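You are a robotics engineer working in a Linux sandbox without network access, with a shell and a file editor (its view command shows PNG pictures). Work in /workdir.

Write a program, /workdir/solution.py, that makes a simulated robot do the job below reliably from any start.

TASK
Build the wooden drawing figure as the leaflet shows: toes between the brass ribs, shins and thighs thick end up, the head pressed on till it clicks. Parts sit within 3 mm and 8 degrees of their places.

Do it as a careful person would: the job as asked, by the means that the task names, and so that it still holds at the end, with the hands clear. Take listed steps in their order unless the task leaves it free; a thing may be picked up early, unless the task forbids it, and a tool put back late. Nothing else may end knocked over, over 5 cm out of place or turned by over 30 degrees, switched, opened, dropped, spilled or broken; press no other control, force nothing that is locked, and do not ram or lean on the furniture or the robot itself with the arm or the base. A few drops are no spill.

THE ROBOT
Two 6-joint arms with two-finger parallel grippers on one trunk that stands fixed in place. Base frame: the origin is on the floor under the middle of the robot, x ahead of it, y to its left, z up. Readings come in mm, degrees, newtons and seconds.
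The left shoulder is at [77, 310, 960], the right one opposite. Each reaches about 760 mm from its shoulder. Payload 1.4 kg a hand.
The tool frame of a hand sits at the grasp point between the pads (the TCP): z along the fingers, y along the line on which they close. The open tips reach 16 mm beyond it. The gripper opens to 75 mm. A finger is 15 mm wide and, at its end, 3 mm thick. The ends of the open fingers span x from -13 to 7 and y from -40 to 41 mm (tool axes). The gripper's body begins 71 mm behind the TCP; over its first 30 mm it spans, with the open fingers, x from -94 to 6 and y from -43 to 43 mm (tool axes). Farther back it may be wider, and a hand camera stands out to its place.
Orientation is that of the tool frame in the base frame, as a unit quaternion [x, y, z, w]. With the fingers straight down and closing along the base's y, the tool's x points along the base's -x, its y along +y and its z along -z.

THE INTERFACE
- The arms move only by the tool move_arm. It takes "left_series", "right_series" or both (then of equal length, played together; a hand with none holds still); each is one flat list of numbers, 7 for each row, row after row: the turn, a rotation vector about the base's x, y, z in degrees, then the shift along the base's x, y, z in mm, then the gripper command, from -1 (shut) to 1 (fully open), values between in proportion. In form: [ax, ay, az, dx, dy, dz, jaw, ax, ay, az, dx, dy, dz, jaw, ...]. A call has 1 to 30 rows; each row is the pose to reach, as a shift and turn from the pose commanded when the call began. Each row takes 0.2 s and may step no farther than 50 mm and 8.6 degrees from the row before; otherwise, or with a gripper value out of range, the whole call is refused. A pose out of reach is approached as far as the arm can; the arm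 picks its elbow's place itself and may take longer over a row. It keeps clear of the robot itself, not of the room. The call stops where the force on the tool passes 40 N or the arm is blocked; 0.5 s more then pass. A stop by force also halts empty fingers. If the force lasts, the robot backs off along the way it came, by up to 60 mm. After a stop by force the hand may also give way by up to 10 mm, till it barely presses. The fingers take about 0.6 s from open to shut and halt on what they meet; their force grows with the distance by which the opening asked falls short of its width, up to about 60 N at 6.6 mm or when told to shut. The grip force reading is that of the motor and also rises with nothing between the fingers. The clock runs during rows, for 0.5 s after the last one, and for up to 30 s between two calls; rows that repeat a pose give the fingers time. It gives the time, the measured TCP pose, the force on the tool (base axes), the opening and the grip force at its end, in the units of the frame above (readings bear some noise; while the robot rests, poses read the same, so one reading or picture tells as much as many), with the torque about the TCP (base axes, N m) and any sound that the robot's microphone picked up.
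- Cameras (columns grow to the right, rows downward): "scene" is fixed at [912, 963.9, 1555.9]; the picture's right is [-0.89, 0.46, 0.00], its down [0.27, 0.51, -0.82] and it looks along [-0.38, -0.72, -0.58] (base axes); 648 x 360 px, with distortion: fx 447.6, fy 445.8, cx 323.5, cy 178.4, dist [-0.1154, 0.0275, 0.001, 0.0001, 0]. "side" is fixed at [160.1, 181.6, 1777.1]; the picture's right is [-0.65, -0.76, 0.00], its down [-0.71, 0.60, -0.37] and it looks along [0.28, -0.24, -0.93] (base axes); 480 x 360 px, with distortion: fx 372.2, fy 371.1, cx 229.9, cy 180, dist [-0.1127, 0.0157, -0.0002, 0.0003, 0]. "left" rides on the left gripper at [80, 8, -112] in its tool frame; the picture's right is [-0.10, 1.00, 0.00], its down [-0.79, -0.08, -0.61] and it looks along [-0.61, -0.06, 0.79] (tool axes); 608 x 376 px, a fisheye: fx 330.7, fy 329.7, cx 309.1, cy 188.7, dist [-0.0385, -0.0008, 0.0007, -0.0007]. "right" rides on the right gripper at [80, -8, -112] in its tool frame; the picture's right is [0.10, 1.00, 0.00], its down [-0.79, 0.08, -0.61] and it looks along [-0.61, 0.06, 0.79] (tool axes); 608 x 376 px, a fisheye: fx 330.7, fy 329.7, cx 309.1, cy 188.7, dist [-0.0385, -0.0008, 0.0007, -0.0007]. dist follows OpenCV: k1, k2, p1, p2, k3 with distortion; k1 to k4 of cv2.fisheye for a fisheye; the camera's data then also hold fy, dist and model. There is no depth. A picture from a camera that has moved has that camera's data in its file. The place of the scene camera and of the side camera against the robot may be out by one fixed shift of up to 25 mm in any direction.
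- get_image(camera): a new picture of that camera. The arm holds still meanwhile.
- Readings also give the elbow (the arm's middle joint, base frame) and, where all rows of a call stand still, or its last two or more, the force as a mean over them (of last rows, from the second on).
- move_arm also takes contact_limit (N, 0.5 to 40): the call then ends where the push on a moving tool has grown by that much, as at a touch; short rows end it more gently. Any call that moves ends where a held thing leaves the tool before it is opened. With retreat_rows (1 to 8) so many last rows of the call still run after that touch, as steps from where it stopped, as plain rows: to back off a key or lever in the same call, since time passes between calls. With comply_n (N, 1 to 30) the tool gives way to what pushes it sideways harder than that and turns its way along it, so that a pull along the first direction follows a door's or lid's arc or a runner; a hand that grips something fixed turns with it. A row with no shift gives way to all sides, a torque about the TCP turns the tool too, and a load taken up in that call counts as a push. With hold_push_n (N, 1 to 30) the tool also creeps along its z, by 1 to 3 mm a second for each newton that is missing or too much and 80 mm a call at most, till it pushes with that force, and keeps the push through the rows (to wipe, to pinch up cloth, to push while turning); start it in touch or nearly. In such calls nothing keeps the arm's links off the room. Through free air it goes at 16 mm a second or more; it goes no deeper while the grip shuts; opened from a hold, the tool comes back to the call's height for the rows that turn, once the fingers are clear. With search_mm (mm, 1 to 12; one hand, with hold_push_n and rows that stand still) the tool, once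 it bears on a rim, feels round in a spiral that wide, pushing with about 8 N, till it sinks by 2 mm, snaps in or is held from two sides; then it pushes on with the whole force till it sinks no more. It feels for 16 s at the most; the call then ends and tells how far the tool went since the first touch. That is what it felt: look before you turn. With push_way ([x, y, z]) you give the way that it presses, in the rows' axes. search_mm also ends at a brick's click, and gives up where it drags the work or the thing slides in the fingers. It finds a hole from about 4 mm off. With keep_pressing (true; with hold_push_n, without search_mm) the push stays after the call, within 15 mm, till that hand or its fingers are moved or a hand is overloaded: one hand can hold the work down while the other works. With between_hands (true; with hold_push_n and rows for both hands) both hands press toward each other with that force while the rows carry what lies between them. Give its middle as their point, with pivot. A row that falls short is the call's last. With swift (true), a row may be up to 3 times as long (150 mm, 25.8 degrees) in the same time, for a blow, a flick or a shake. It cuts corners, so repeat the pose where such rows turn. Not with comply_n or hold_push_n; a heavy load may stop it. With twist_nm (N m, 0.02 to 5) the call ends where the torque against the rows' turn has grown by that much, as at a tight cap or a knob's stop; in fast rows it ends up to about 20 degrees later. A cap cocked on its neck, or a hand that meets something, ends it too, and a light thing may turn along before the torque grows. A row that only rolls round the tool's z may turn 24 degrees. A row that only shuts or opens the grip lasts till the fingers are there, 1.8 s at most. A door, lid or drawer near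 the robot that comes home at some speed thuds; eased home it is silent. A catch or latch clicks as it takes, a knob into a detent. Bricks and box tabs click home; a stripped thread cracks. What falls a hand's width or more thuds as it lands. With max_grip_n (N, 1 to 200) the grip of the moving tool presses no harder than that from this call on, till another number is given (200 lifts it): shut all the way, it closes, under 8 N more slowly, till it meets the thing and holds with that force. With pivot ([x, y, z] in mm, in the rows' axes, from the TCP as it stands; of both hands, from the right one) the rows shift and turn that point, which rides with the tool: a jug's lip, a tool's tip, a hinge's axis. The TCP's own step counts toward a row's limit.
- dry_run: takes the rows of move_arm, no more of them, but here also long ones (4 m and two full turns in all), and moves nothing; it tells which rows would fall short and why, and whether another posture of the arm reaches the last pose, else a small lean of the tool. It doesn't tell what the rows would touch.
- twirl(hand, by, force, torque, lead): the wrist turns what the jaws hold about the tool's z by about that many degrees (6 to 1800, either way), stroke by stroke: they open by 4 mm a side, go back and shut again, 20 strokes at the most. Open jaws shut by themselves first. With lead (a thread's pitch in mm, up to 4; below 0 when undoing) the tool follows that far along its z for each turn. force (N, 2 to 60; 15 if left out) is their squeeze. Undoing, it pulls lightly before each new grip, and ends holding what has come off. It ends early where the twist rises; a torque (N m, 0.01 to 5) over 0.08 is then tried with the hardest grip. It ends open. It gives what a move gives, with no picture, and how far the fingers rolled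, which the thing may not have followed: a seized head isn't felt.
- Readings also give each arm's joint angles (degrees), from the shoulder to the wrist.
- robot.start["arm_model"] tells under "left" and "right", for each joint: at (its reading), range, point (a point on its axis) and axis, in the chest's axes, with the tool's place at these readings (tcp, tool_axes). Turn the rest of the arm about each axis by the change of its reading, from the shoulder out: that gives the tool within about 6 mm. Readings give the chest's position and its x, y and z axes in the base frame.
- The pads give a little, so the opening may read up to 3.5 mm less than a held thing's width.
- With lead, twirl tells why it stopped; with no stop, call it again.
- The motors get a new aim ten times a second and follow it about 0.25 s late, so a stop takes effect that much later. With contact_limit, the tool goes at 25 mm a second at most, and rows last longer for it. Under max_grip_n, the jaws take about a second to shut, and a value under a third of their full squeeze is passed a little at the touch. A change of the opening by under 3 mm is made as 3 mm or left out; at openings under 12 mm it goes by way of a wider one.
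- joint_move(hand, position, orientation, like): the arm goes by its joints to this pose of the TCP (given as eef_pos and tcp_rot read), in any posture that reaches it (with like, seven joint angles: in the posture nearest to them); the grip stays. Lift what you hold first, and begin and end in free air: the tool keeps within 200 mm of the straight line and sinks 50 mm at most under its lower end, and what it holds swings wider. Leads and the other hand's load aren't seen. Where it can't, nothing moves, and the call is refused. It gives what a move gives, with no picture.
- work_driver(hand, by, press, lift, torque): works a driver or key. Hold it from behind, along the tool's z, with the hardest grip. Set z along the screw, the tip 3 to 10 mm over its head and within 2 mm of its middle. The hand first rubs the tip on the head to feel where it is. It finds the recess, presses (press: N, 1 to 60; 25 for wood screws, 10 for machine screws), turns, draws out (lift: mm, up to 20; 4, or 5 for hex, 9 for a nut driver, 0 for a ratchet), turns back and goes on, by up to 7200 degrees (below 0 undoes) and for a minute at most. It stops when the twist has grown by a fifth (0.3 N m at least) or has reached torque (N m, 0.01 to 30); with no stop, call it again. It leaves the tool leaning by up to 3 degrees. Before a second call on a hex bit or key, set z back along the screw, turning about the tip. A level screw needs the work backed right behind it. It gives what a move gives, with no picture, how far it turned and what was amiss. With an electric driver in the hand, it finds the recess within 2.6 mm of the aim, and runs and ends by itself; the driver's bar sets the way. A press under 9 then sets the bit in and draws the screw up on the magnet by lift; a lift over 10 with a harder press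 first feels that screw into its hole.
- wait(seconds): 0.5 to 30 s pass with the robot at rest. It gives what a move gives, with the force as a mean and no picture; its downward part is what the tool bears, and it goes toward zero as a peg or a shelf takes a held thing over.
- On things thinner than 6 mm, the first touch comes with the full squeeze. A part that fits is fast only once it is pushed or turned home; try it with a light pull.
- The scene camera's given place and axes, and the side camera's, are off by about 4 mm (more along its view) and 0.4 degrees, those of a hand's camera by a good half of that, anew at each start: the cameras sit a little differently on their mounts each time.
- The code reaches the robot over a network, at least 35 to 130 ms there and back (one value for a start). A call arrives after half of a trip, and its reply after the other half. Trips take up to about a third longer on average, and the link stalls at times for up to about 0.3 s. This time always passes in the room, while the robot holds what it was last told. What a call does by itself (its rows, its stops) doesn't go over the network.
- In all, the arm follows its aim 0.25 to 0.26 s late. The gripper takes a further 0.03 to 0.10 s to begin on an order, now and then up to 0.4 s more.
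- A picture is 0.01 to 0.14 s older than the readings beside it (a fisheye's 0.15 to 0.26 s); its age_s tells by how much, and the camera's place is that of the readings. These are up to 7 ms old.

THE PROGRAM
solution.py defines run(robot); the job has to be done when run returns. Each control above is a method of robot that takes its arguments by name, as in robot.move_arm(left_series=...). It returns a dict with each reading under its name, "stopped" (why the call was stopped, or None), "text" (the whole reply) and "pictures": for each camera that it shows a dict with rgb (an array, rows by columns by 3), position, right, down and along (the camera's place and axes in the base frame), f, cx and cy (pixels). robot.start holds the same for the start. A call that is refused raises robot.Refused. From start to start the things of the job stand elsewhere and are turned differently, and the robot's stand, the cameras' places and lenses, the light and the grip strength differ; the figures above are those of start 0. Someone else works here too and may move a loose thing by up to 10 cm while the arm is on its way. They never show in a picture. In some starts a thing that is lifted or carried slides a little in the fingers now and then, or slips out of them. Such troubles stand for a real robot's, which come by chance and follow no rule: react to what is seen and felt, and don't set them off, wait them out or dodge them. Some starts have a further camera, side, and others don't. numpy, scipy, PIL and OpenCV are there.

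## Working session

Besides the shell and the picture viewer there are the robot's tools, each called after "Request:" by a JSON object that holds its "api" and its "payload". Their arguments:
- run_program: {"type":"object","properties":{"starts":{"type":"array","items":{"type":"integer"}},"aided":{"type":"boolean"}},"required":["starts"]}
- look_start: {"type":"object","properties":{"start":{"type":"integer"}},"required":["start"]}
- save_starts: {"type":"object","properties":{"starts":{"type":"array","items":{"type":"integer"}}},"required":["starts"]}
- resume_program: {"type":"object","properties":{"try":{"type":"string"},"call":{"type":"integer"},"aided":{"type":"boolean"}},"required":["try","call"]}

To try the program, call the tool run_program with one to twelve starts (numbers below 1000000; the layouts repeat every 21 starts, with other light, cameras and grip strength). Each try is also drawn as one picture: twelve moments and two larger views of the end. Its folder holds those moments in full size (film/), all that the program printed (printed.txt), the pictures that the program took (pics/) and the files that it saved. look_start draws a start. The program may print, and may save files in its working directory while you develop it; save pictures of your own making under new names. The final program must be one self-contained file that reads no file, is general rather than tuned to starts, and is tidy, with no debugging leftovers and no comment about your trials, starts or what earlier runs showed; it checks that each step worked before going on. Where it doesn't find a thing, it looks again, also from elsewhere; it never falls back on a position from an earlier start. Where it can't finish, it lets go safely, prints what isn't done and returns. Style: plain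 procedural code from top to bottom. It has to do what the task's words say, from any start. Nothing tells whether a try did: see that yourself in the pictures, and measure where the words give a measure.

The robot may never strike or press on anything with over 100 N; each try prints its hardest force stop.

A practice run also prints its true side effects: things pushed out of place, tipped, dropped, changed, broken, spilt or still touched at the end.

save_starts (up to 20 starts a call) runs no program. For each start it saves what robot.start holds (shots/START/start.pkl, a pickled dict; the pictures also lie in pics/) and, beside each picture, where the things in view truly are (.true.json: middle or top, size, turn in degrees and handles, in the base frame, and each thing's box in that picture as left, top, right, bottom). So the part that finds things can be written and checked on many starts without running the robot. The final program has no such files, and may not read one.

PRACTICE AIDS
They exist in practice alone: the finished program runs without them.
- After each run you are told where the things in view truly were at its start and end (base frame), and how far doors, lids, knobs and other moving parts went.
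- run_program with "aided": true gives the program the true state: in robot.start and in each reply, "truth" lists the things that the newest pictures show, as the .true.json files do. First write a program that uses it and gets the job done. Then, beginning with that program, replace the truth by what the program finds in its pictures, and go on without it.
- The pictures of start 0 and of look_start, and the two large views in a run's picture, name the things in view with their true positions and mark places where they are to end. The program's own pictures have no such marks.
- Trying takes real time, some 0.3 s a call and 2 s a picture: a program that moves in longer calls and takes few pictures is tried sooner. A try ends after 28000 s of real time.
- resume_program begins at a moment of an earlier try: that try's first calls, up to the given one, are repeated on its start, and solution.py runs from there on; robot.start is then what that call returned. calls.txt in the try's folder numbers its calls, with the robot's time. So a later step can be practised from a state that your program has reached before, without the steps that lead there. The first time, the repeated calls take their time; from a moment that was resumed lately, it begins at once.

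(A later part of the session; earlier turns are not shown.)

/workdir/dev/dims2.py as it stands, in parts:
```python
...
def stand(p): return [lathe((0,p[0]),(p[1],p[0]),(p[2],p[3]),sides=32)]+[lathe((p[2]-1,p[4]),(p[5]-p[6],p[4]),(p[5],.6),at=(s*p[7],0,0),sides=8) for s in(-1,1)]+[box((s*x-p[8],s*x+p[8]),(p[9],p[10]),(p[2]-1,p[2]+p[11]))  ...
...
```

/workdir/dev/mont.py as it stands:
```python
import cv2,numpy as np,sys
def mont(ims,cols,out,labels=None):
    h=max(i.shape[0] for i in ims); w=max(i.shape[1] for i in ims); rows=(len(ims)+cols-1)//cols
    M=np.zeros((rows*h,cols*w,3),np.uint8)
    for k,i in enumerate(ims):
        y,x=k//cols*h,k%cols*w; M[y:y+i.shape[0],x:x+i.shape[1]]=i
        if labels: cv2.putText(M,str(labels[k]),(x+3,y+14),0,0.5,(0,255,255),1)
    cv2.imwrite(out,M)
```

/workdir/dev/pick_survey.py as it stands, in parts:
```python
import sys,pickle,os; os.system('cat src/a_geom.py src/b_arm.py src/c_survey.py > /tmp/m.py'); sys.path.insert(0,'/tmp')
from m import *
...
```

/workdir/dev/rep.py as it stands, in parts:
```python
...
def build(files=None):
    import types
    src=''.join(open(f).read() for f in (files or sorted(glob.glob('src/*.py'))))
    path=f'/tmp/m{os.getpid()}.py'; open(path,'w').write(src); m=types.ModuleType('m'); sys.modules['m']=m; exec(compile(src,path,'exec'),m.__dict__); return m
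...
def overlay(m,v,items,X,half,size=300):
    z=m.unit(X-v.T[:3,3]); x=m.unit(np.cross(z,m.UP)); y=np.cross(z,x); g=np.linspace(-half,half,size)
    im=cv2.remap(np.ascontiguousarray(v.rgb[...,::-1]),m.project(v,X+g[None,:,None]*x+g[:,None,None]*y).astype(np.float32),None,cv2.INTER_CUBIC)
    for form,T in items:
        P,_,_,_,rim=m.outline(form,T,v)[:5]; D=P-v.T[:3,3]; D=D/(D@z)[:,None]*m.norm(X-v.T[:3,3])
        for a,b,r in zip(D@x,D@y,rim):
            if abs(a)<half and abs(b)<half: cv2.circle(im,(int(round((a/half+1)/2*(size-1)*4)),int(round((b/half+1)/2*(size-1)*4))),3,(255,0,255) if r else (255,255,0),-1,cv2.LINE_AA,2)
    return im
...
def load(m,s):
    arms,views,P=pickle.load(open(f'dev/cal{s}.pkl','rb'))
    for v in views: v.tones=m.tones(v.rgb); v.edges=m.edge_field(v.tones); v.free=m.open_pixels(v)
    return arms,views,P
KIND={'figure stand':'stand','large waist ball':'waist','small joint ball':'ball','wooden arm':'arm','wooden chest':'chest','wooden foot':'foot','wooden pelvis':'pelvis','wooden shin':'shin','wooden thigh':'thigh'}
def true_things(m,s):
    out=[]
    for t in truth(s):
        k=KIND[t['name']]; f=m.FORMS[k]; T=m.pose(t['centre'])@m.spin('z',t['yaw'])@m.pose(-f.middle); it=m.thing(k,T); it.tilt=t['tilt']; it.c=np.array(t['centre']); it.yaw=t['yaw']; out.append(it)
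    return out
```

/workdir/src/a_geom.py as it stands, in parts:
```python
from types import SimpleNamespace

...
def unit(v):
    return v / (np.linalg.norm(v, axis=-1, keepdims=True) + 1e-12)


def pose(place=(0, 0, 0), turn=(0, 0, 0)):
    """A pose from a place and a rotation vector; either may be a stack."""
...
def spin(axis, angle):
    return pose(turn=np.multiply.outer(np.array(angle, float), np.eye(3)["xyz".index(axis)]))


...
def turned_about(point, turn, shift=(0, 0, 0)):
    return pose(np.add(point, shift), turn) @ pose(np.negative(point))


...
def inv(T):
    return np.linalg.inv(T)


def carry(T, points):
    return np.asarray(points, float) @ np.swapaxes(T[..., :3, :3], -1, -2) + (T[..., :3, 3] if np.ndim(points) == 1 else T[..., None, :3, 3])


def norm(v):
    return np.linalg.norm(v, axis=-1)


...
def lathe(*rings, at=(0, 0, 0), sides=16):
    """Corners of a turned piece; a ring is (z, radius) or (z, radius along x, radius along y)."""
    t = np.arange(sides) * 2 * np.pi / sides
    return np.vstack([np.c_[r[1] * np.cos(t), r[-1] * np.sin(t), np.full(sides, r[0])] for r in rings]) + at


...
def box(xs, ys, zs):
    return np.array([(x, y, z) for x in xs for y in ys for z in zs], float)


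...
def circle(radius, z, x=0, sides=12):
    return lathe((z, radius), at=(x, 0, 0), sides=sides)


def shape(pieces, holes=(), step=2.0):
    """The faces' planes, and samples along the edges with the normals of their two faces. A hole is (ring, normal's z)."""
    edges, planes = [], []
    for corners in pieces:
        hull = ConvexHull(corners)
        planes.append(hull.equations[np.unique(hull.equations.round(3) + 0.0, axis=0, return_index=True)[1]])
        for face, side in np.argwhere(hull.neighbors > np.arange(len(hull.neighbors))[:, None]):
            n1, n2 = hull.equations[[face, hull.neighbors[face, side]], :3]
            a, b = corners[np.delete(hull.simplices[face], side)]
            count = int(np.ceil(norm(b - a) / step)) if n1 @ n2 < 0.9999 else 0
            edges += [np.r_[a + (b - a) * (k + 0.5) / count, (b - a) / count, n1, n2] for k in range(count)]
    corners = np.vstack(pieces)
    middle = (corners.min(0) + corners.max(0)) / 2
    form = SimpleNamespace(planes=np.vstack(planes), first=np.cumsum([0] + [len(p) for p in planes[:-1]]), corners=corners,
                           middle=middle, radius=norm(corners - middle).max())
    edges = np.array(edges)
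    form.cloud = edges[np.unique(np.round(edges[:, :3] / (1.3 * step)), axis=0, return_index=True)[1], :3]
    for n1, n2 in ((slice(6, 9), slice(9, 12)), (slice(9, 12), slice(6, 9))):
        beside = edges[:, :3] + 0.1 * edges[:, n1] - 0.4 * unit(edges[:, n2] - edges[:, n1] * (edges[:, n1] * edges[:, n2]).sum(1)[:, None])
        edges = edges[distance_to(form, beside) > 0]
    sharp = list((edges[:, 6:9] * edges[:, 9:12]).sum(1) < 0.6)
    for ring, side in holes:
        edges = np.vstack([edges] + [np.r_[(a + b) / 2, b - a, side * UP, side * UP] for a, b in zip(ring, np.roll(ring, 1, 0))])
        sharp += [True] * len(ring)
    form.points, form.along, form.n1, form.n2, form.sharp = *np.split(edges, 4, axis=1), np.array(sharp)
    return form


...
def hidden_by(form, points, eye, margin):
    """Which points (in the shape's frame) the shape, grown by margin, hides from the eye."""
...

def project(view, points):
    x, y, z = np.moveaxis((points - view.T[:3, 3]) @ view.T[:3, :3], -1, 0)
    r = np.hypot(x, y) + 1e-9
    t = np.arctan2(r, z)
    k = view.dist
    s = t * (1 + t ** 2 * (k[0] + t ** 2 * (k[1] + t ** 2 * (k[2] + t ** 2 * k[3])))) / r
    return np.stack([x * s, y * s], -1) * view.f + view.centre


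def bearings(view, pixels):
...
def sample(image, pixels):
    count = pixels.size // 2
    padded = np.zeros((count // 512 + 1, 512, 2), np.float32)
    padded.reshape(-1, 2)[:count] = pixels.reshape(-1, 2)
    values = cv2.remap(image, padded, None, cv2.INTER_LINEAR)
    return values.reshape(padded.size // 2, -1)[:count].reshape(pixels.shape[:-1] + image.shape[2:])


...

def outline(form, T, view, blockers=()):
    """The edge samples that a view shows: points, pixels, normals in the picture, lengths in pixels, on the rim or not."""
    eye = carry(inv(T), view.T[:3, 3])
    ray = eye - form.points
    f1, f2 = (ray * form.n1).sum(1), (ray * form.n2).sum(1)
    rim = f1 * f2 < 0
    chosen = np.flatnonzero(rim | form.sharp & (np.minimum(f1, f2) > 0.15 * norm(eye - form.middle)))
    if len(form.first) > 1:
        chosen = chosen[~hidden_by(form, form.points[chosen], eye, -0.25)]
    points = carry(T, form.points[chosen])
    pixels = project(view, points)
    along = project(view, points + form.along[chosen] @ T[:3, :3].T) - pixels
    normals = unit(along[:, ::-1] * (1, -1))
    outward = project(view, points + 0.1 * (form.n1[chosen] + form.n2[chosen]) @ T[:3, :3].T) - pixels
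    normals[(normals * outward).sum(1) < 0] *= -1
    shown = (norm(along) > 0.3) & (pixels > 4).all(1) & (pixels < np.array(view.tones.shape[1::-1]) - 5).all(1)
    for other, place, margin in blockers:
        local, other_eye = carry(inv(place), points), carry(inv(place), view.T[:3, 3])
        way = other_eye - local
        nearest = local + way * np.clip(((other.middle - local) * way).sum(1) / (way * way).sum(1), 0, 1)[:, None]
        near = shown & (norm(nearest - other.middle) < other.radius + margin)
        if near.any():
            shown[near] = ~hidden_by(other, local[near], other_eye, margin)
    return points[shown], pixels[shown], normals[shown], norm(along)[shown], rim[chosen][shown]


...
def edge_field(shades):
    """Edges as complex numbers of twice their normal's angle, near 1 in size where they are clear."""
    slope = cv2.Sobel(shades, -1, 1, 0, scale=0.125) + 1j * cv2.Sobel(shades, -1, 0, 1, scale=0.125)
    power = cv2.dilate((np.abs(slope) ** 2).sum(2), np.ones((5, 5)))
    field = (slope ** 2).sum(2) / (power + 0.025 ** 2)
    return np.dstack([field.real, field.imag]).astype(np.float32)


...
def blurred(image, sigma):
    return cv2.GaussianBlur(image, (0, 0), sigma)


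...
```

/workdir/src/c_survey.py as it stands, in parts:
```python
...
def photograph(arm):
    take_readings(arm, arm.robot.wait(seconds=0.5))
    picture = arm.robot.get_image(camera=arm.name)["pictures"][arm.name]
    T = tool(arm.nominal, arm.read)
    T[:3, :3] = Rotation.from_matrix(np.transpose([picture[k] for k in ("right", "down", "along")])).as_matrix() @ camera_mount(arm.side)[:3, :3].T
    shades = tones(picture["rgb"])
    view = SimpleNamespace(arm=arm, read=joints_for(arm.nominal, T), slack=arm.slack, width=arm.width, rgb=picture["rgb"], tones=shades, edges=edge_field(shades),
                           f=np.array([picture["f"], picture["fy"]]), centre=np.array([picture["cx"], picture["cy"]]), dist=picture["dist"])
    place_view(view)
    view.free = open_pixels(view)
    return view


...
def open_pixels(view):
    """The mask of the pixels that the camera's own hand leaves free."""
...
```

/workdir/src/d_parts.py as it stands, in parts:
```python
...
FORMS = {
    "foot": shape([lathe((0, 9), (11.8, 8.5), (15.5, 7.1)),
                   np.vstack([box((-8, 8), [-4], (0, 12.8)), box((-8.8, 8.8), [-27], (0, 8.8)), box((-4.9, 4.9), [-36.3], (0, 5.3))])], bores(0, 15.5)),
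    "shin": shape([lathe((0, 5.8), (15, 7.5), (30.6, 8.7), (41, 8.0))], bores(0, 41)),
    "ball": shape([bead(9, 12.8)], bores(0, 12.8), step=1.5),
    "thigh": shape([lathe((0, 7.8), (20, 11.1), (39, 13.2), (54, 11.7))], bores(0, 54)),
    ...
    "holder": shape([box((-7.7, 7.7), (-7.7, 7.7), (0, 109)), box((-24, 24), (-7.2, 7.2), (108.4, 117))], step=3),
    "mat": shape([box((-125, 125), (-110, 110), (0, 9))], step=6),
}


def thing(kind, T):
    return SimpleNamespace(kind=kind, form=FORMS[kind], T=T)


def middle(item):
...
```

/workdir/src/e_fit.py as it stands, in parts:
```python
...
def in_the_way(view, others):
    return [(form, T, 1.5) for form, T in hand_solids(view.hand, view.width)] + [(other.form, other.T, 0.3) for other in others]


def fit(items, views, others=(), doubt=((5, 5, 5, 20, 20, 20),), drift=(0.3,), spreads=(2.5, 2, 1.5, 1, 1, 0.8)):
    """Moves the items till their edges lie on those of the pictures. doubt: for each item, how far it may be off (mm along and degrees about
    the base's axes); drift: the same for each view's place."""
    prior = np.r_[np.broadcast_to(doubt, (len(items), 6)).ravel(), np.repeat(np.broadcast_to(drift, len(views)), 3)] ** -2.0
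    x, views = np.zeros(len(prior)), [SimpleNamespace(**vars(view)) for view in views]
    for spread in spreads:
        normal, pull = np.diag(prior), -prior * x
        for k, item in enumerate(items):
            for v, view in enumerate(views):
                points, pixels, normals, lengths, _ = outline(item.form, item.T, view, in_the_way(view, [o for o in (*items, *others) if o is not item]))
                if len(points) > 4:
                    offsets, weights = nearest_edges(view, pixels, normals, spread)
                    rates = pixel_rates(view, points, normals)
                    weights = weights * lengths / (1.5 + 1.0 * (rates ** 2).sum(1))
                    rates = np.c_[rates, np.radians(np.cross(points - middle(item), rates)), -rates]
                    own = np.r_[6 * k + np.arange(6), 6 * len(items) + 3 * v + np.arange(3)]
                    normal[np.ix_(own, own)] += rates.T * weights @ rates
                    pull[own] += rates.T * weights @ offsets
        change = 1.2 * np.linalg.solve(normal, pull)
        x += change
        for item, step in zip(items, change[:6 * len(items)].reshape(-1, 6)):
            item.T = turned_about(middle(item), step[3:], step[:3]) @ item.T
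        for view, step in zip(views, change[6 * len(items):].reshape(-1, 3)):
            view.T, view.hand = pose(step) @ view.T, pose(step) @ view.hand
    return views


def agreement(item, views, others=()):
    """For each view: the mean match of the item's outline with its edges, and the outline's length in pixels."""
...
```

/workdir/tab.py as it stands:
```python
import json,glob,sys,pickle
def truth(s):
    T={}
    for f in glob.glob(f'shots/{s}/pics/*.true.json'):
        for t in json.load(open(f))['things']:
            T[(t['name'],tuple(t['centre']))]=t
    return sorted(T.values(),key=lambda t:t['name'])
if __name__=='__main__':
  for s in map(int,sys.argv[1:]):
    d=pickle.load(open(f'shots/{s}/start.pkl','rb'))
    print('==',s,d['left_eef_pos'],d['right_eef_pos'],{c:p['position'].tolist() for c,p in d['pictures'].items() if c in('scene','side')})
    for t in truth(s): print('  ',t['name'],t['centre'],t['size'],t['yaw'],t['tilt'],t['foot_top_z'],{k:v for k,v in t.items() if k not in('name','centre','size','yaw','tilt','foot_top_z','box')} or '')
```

View /tmp/a.png

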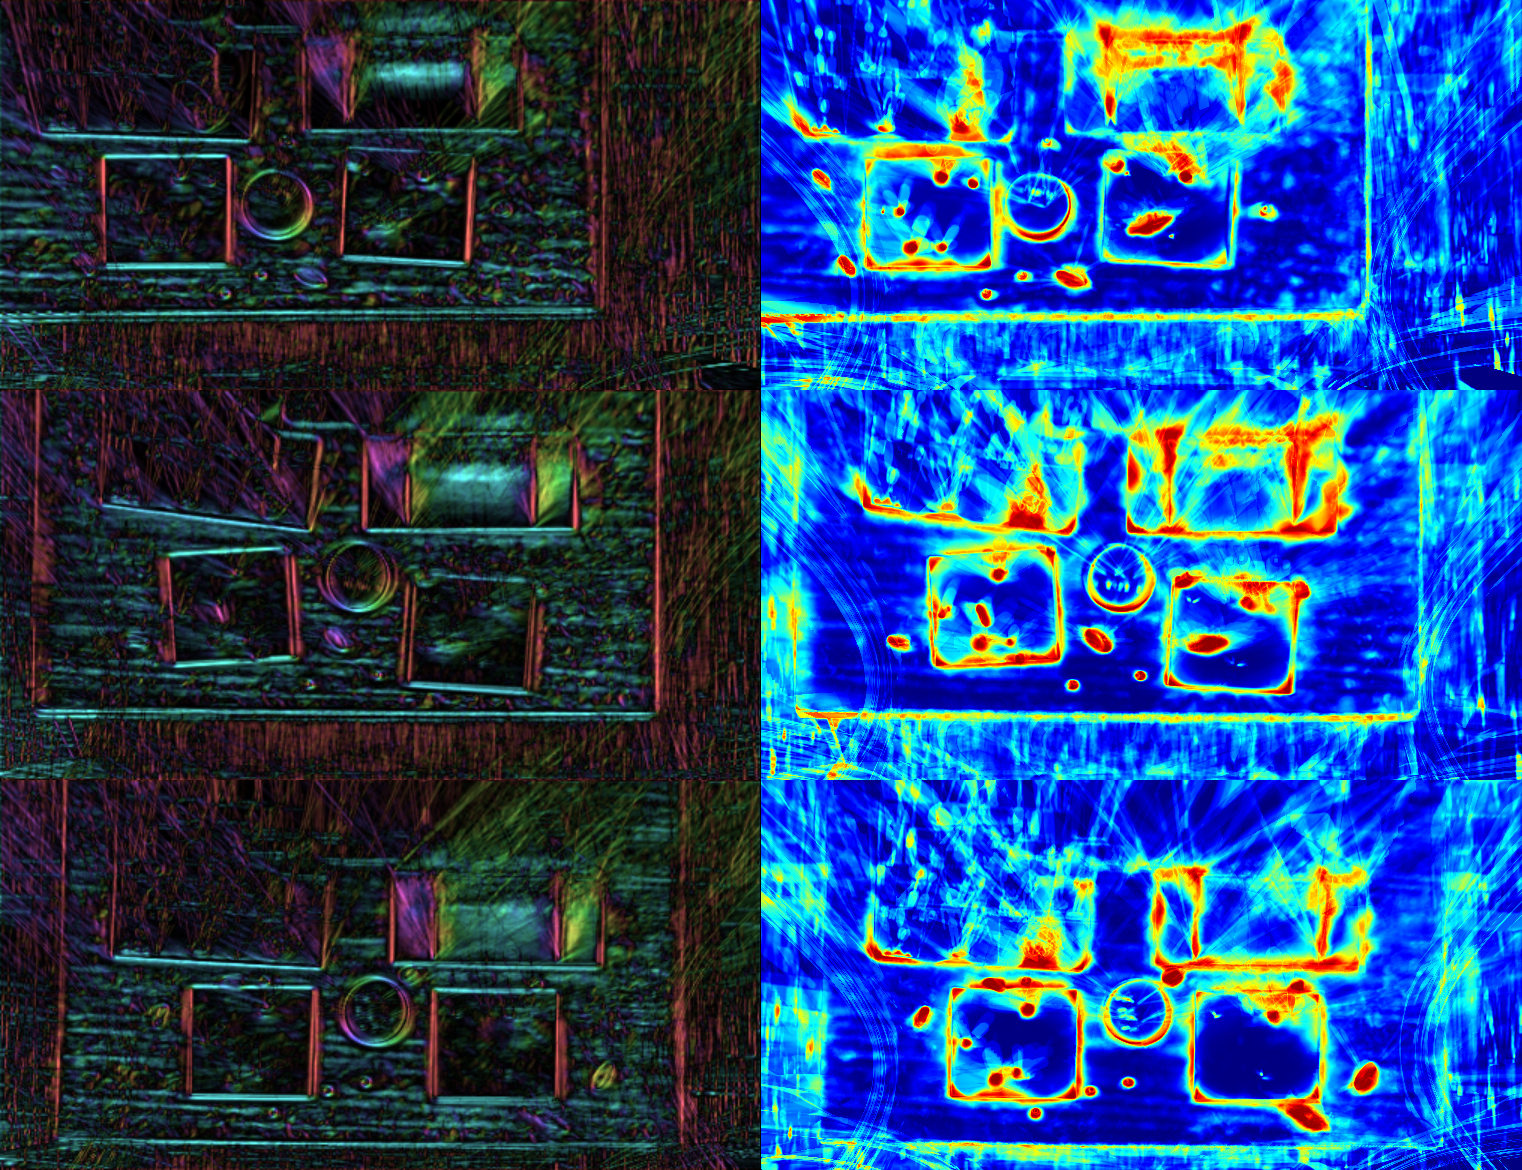

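```bash
cd /workdir && python3 - <<'E'
s=open('src/a_geom.py').read()
s=s.replace("    edges, planes = [], []\n","    edges, planes, volumes = [], [], []\n")
s=s.replace("        planes.append(hull","        volumes.append(hull.volume)\n        planes.append(hull")
s=s.replace("    middle = (corners.min(0) + corners.max(0)) / 2\n","    middle = np.average([(piece.min(0) + piece.max(0)) / 2 for piece in pieces], 0, volumes)\n")
s=s.replace('''def outline(form, T, view, blockers=()):
    """The edge samples that a view shows: points, pixels, normals in the picture, lengths in pixels, on the rim or not."""
    eye = carry(inv(T), view.T[:3, 3])
    ray = eye - form.points
    f1, f2 = (ray * form.n1).sum(1), (ray * form.n2).sum(1)
    rim = f1 * f2 < 0
    chosen = np.flatnonzero(rim | form.sharp & (np.minimum(f1, f2) > 0.15 * norm(eye - form.middle)))
    if len(form.first) > 1:
        chosen = chosen[~hidden_by(form, form.points[chosen], eye, -0.25)]
''','''def edges_seen(form, eye):
    ray = eye - form.points
    f1, f2 = (ray * form.n1).sum(1), (ray * form.n2).sum(1)
    chosen = np.flatnonzero((f1 * f2 < 0) | form.sharp & (np.minimum(f1, f2) > 0.15 * norm(eye - form.middle)))
    return chosen[~hidden_by(form, form.points[chosen], eye, -0.25)] if len(form.first) > 1 else chosen


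def outline(form, T, view, blockers=()):
    """The edge samples that a view shows: points, pixels, normals in the picture and lengths in pixels."""
    chosen = edges_seen(form, carry(inv(T), view.T[:3, 3]))
''')
s=s.replace('''    outward = project(view, points + 0.1 * (form.n1[chosen] + form.n2[chosen]) @ T[:3, :3].T) - pixels
    normals[(normals * outward).sum(1) < 0] *= -1
''','').replace("norm(along)[shown], rim[chosen][shown]","norm(along)[shown]")
s=s.replace("    k = view.dist\n    s =","    k = view.dist\n    s =")
open('src/a_geom.py','w').write(s)
s=open('src/e_fit.py').read()
s=s.replace("lengths, _ = outline","lengths = outline")
open('src/e_fit.py','w').write(s)
s=open('dev/rep.py').read()
s=s.replace("P,_,_,_,rim=m.outline(form,T,v)[:5]","P=m.outline(form,T,v)[0]; rim=np.ones(len(P))").replace("m.pose(-f.middle)","m.pose(-(f.corners.min(0)+f.corners.max(0))/2)")
s+='''
def draw(m,v,items,k=1):
    im=cv2.resize(np.ascontiguousarray(v.rgb[...,::-1]),None,fx=k,fy=k,interpolation=cv2.INTER_CUBIC)
    for it in items:
        for p in m.outline(it.form,it.T,v,m.in_the_way(v,[]))[1]: cv2.circle(im,tuple(int(round(c*4)) for c in (p+.5)*k-.5),2,(255,0,255),-1,cv2.LINE_AA,2)
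    return np.ascontiguousarray(im[::-1,::-1])
def box_middle(m,it): return m.carry(it.T,(it.form.corners.min(0)+it.form.corners.max(0))/2)
'''
open('dev/rep.py','w').write(s)
E
cat > /tmp/v.py <<'E'
import sys; sys.path.insert(0,'/workdir/dev')
from rep import *
m=build()
arms,views,P=load(m,0)
# triangulate hand-picked corners of the right leaflet (montage coordinates, picture turned 180)
def ray(i,x,y):
    k=i-14 if i>=14 else i; x-=k%3*608; y-=k//3*376; v=views[i]
    return v.T[:3,3],v.T[:3,:3]@m.bearings(v,np.array([607.-x,375.-y]))
def tri(*obs):
    A=0;b=0
    for o in obs:
        e,d=ray(*o); Q=np.eye(3)-np.outer(d,d); A=A+Q; b=b+Q@e
    X=np.linalg.solve(A,b); return X,[round(float(m.norm(np.cross(X-ray(*o)[0],ray(*o)[1]))),1) for o in obs]
print('top left',tri((14,256,110),(2,1295,181),(3,229,541),(7,702,928),(23,472,1286)))
print('top right',tri((14,514,132),(25,1732,1343),(24,1104,1262)))
print('near left',tri((14,239,256),(15,910,258),(24,833,1259),(3,292,728),(7,838,1085)))
print('near right',tri((14,470,333),(15,1178,300),(24,966,1421),(25,1562,1450)))
print('far left',tri((3,213,683),(7,730,1087)))
print('gusset l',tri((3,317,701),(7,838,1038),(15,971,262),(22,1626,1085)),tri((3,271,580),(15,980,115),(22,1702,932),(14,300,148)))
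print('gusset r',tri((14,417,314),(24,932,1372),(25,1557,1394)))
E
python3 /tmp/v.py
```

```text
top left (array([ 690.14, -110.72,  980.11]), [3.7, 2.3, 3.7, 3.6, 3.5])
top right (array([ 689.67, -525.59,  983.8 ]), [1.9, 1.5, 2.7])
near left (array([ 656.04, -122.48,  701.38]), [20.7, 21.3, 40.2, 7.5, 5.3])
near right (array([ 646.13, -527.42,  719.31]), [3.1, 1.6, 1.2, 2.2])
far left (array([793.37, -87.96, 757.81]), [8.9, 8.9])
gusset l (array([ 657.51, -195.7 ,  717.89]), [2.0, 2.6, 4.8, 2.9]) (array([ 717.97, -191.98,  915.56]), [3.4, 5.4, 1.2, 1.3])
gusset r (array([ 656.18, -444.44,  720.51]), [2.0, 1.0, 2.1])
```

```bash
cd /workdir && python3 - <<'E'
s=open('src/d_parts.py').read()
s=s.replace('''    "mat": shape([box((-125, 125), (-110, 110), (0, 9))], step=6),
}
''','''    "mat": shape([box((-125, 125), (-110, 110), (0, 9))], step=6),
    "peg": shape([lathe((0, 1.6), (10, 1.6), sides=6)]),
    "leaflet": shape([box((-92, 92), (-210, 210), (0, 3)), np.vstack([box((-92, -89), (-210, 210), [0]), box((47, 50), (-210, 210), [262])])]
                     + [np.vstack([box((-89, 81), (y - 1.5, y + 1.5), [2]), box([14], (y - 1.5, y + 1.5), [197])]) for y in (-125, 125)], step=8),
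}
ON_RACK = [spin("z", yaw) @ pose((20, 0, 117)) @ spin("y", 4) for yaw in (0, 180)]
FORMS["rack"] = shape(FORMS["holder"].pieces + [carry(T, piece) for T in ON_RACK for piece in FORMS["arm"].pieces], step=3)
''')
open('src/d_parts.py','w').write(s)
s=open('src/a_geom.py').read()
s=s.replace("middle=middle, radius=","pieces=pieces, middle=middle, radius=")
open('src/a_geom.py','w').write(s)
s=open('src/e_fit.py').read()
s+='''

LOOKS = (spin("z", 137.508 * np.arange(200)) @ spin("y", np.degrees(np.arccos(np.linspace(-0.995, 0.995, 200)))))[:, :3, 2]


@cache
def silhouettes(kind):
    """For each direction of view: evenly spread samples of the outline, as points, directions and the length that each stands for."""
    form, rows = FORMS[kind], []
    count = int(np.clip(form.radius, 20, 64))
    for look in LOOKS:
        chosen = edges_seen(form, form.middle + 400 * look)
        way = np.cumsum(norm(np.cross(form.along[chosen], look)))
        chosen = chosen[np.searchsorted(way, (np.arange(count) + 0.5) / count * way[-1])]
        rows.append(np.c_[form.points[chosen], unit(form.along[chosen]) * way[-1] / count])
    return np.float32(rows)


def evidence(kind, poses, views, blur):
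    """For each pose: the length of outline, in pixels, that the views confirm, less a price for each pixel that they should."""
    total, undo = 0, inv(poses)
    for view in views:
        if blur not in view.fields:
            view.fields[blur] = np.dstack([blurred(view.edges, blur) * np.hypot(1, 0.8 * blur), np.ones(view.free.shape, np.float32)]) * view.free[..., None]
        rows = silhouettes(kind)[((carry(undo, view.T[:3, 3]) - FORMS[kind].middle) @ LOOKS.T).argmax(1)]
        local, lens = np.float32(inv(view.T) @ poses), SimpleNamespace(**vars(view))
        points = rows[..., :3] @ np.swapaxes(local[:, :3, :3], 1, 2) + local[:, None, :3, 3]
        pixels = through_lens(view, points)
        dx, dy = np.moveaxis(through_lens(view, points + rows[..., 3:] @ np.swapaxes(local[:, :3, :3], 1, 2)) - pixels, -1, 0)
        a, b, free = np.moveaxis(sample(view.fields[blur], pixels), -1, 0)
        length = np.hypot(dx, dy) + 1e-6
        total = total + ((a * (dy * dy - dx * dx) - 2 * b * dx * dy) / length - 0.2 * free * length).sum(1)
    return total


def search(kind, poses, views, shift, turn, keep=4):
    """From the best of these poses, a random search with shrinking steps (mm, degrees). Gives the best pose and its evidence."""
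    dice = np.random.default_rng(0)
    poses = poses[np.argsort(-evidence(kind, poses, views, 2.5))[:keep]]
    for size, blur in ((1, 2.5), (0.7, 2.5), (0.5, 1.5), (0.35, 1.5), (0.25, 0.8), (0.15, 0.8)):
        steps = dice.normal(size=(60, len(poses), 6)) * np.r_[np.broadcast_to(shift, 3), np.broadcast_to(turn, 3)] * np.linspace(0, size, 60)[:, None, None] ** 0.5 * size ** 0.5
        trials = turned_about(carry(poses, FORMS[kind].middle), steps[..., 3:], steps[..., :3]) @ poses
        scores = evidence(kind, trials.reshape(-1, 4, 4), views, blur).reshape(60, -1)
        poses = trials[scores.argmax(0), np.arange(len(poses))]
    return poses[scores.max(0).argmax()], scores.max()
'''
s=s.replace("local, lens = np.float32(inv(view.T) @ poses), SimpleNamespace(**vars(view))","local = np.float32(inv(view.T) @ poses)")
open('src/e_fit.py','w').write(s)
s=open('src/a_geom.py').read()
s=s.replace("from types import","from functools import cache\nfrom types import")
s=s.replace('''def project(view, points):
    x, y, z = np.moveaxis((points - view.T[:3, 3]) @ view.T[:3, :3], -1, 0)
    r = np.hypot(x, y) + 1e-9
    t = np.arctan2(r, z)
    k = view.dist
    s = t * (1 + t ** 2 * (k[0] + t ** 2 * (k[1] + t ** 2 * (k[2] + t ** 2 * k[3])))) / r
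    return np.stack([x * s, y * s], -1) * view.f + view.centre
''','''def through_lens(view, points):
    x, y, z = np.moveaxis(points, -1, 0)
    r = np.sqrt(x * x + y * y) + 1e-9
    t = np.arctan2(r, z)
    (k1, k2, k3, k4), (fx, fy), (cx, cy), square = list(view.dist), view.f.tolist(), view.centre.tolist(), t * t
    s = t * (1 + square * (k1 + square * (k2 + square * (k3 + square * k4)))) / r
    return np.stack([x * s * fx + cx, y * s * fy + cy], -1)


def project(view, points):
    return through_lens(view, (points - view.T[:3, 3]) @ view.T[:3, :3])
''')
open('src/a_geom.py','w').write(s)
s=open('src/c_survey.py').read()
s=s.replace("edges=edge_field(shades),\n","edges=edge_field(shades),\n                           fields={},")
s=s.replace("fields={},                           f=","fields={}, f=")
open('src/c_survey.py','w').write(s)
s=open('dev/rep.py').read()
s=s.replace("v.free=m.open_pixels(v)\n","v.free=m.open_pixels(v); v.fields={}\n")
open('dev/rep.py','w').write(s)
E
cat > src/f_find.py <<'E'


# ---------------------------------------------------------------- finding everything on the table

def table_grid(step):
    return np.dstack(np.meshgrid(np.arange(170, 1000, step), np.arange(-850, 851, step), indexing="ij")).astype(float)


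def mosaic(views, step, height, picture):
    """A map of the table: the mean over the views of picture(view, the cells' pixels), near views counting more."""
    grid, total, weights = table_grid(step), 0, 0.1
    points = np.dstack([grid, np.broadcast_to(height, grid.shape[:2])])
    for view in views:
        pixels = project(view, points)
        weight = (cv2.erode(sample(view.free, pixels), np.ones((3, 3))) * (300 / norm(points - view.T[:3, 3])) ** 2)[..., None]
        total, weights = total + weight * np.atleast_3d(picture(view, pixels)), weights + weight
    return np.float32(total / weights)


def flat_edges(views, step, height):
    return mosaic(views, step, height, lambda view, pixels: edge_field(sample(view.tones, pixels)))


def peaks(heights, apart, count):
    """Row and column of a map's highest peaks."""
    found = np.argwhere(heights == ndimage.maximum_filter(heights, apart))
    return found[np.argsort(-heights[tuple(found.T)])[:count]]


def footprints(kind, edges, height, yaws):
    """Poses on the table in which a big thing's lowest edges best fit the table's map of edges (4 mm a cell)."""
    form, scores = FORMS[kind], []
    low = (form.points[:, 2] == 0) & (np.abs(form.points[:, :2] / form.corners[:, :2].max(0)) > 0.7).any(1)
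    reach = int(form.radius / 4) + 3
    for T in spin("z", yaws):
        kernel, along = np.zeros((2 * reach + 1,) * 2, complex), carry(T, form.along[low]) @ (1, 1j, 0)
        np.add.at(kernel, tuple(np.round(carry(T, form.points[low])[:, :2].T / 4).astype(int) + reach), np.conj(along) ** 2 / np.abs(along))
        scores.append(blurred(cv2.filter2D(edges[..., 0], -1, kernel.real) + cv2.filter2D(edges[..., 1], -1, kernel.imag), 1))
    best = tuple(peaks(np.max(scores, 0), 7, 12).T)
    return pose(np.c_[table_grid(4)[best], np.full(12, height)]) @ spin("z", yaws[np.argmax(scores, 0)[best]])


def find_pair(kind, poses, views):
    """The two things of a kind, from poses near which they may stand."""
    found = []
    for _ in range(2):
        item = thing(kind, search(kind, poses, views, 5, (0.4, 0.4, 1.5), keep=2)[0])
        fit([item], views, doubt=(10, 10, 10, 1.5, 1.5, 5), drift=3, spreads=(5, 3, 2, 1.5, 1))
        poses = poses[norm(poses[:, :2, 3] - item.T[:2, 3]) > 1.3 * item.form.radius]
        found.append(item)
    return found


def level(arms, views):
    """Finds the mats and moves each shoulder so that its camera sees them level and in the same places. Gives the mats."""
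    height = max(np.arange(660, 830, 5), key=lambda z: (flat_edges(views, 10, z) ** 2).sum())
    mats = find_pair("mat", footprints("mat", flat_edges(views, 4, height), height - 8, np.arange(0, 180, 3)), views)
    height = np.mean([mat.T[2, 3] for mat in mats])
    for mat in mats:
        mat.T = pose((*mat.T[:2, 3], height)) @ spin("z", heading_of(mat.T))
    return mats


def heading_of(T):
    return np.degrees(np.arctan2(T[..., 1, 0], T[..., 0, 0]))
E
cat > /tmp/v.py <<'E'
import sys; sys.path.insert(0,'/workdir/dev')
from rep import *
m=build(); ims=[]
for s in (0,1,2,3,4,5,6,7,8,9,10,12,13,18,19,20):
    arms,views,P=load(m,s); t=time.time()
    height = max(np.arange(660, 830, 5), key=lambda z: (m.flat_edges(views, 10, z) ** 2).sum())
    e=m.flat_edges(views,4,height)
    mats=m.find_pair('mat',m.footprints('mat',e,height-8,np.arange(0,180,3)),views)
    F=m.footprints('leaflet',e,height-5,np.arange(-45,46,3))
    lf=m.find_pair('leaflet',np.vstack([F,F@m.spin('z',180)]),views)
    line=''
    for it in mats+lf:
        ag=m.agreement(it,views); line+=f' {it.T[:3,3].round(0)} {m.heading_of(it.T):.0f} {np.average(ag[:,0],weights=ag[:,1]):.2f} |'
    print(s,height,line,'%.1f'%(time.time()-t))
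    if s in(0,18): ims+=[draw(m,views[i],mats+lf) for i in (8,15,24)]
mont(ims,3,'/tmp/a.png')
E
python3 /tmp/v.py
```

```text
0 725  [ 480. -320.  718.] 90 0.58 | [479. 205. 719.] 99 0.62 | [ 733. -314.  720.] -180 0.52 | [739. 162. 719.] -2 0.60 | 5.4
1 730  [423. 257. 723.] 89 0.65 | [ 417. -231.  722.] 89 0.55 | [670. 320. 724.] -3 0.54 | [ 671. -233.  724.] 179 0.44 | 4.6
2 730  [536. 106. 726.] 89 0.66 | [ 483. -399.  727.] 82 0.58 | [ 783. -387.  729.] 179 0.50 | [784. 123. 730.] -10 0.48 | 4.9
3 735  [423. 211. 729.] 90 0.66 | [ 427. -291.  726.] 76 0.53 | [692. 221. 731.] -4 0.52 | [ 672. -280.  731.] 179 0.47 | 4.8
4 730  [428. 173. 726.] 87 0.64 | [ 427. -323.  725.] 90 0.62 | [679. 121. 730.] -5 0.55 | [ 683. -323.  728.] 180 0.50 | 4.6
5 730  [488. 188. 727.] 90 0.66 | [ 486. -318.  726.] 91 0.62 | [727. 224. 729.] -3 0.56 | [ 742. -311.  730.] -179 0.53 | 4.4
6 730  [472. 106. 723.] 89 0.66 | [ 486. -430.  724.] 82 0.59 | [ 720. -385.  727.] 179 0.48 | [ 173. -383.  722.] 179 0.22 | 4.4
7 725  [540. 207. 721.] 90 0.65 | [ 539. -292.  720.] 94 0.63 | [766. 183. 722.] -2 0.55 | [ 779. -268.  722.] 180 0.53 | 4.7
8 725  [476. 121. 722.] 89 0.65 | [ 501. -373.  721.] 86 0.60 | [ 731. -376.  724.] 180 0.51 | [734. 125. 723.] -2 0.59 | 5.2
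9 730  [440. 162. 722.] 90 0.64 | [ 438. -328.  723.] 90 0.63 | [694. 148. 725.] 1 0.53 | [ 692. -327.  727.] 180 0.46 | 4.8
10 730  [488. 167. 721.] 90 0.67 | [ 505. -369.  720.] 82 0.56 | [ 742. -322.  725.] 180 0.53 | [748. 224. 722.] -0 0.56 | 4.6
12 725  [529. 211. 720.] 90 0.65 | [ 559. -279.  719.] 90 0.62 | [789. 180. 720.] -3 0.59 | [ 783. -281.  720.] 180 0.53 | 4.6
13 735  [514. 298. 729.] 94 0.53 | [ 461. -182.  732.] 86 0.51 | [777. 337. 734.] -7 0.60 | [ 756. -182.  738.] 179 0.54 | 4.9
18 725  [525. 424. 720.] 91 0.60 | [537. -55. 717.] 87 0.54 | [506. 511. 726.] 0 0.29 | [232. 186. 715.] -179 0.22 | 4.4
19 725  [530. 318. 723.] 90 0.63 | [ 530. -173.  723.] 90 0.60 | [794. 361. 726.] -3 0.55 | [ 785. -172.  726.] 180 0.56 | 4.6
20 725  [475. 262. 721.] 90 0.64 | [ 473. -229.  722.] 90 0.62 | [ 729. -229.  722.] 180 0.58 | [723. 234. 722.] -0 0.60 | 5.2
```

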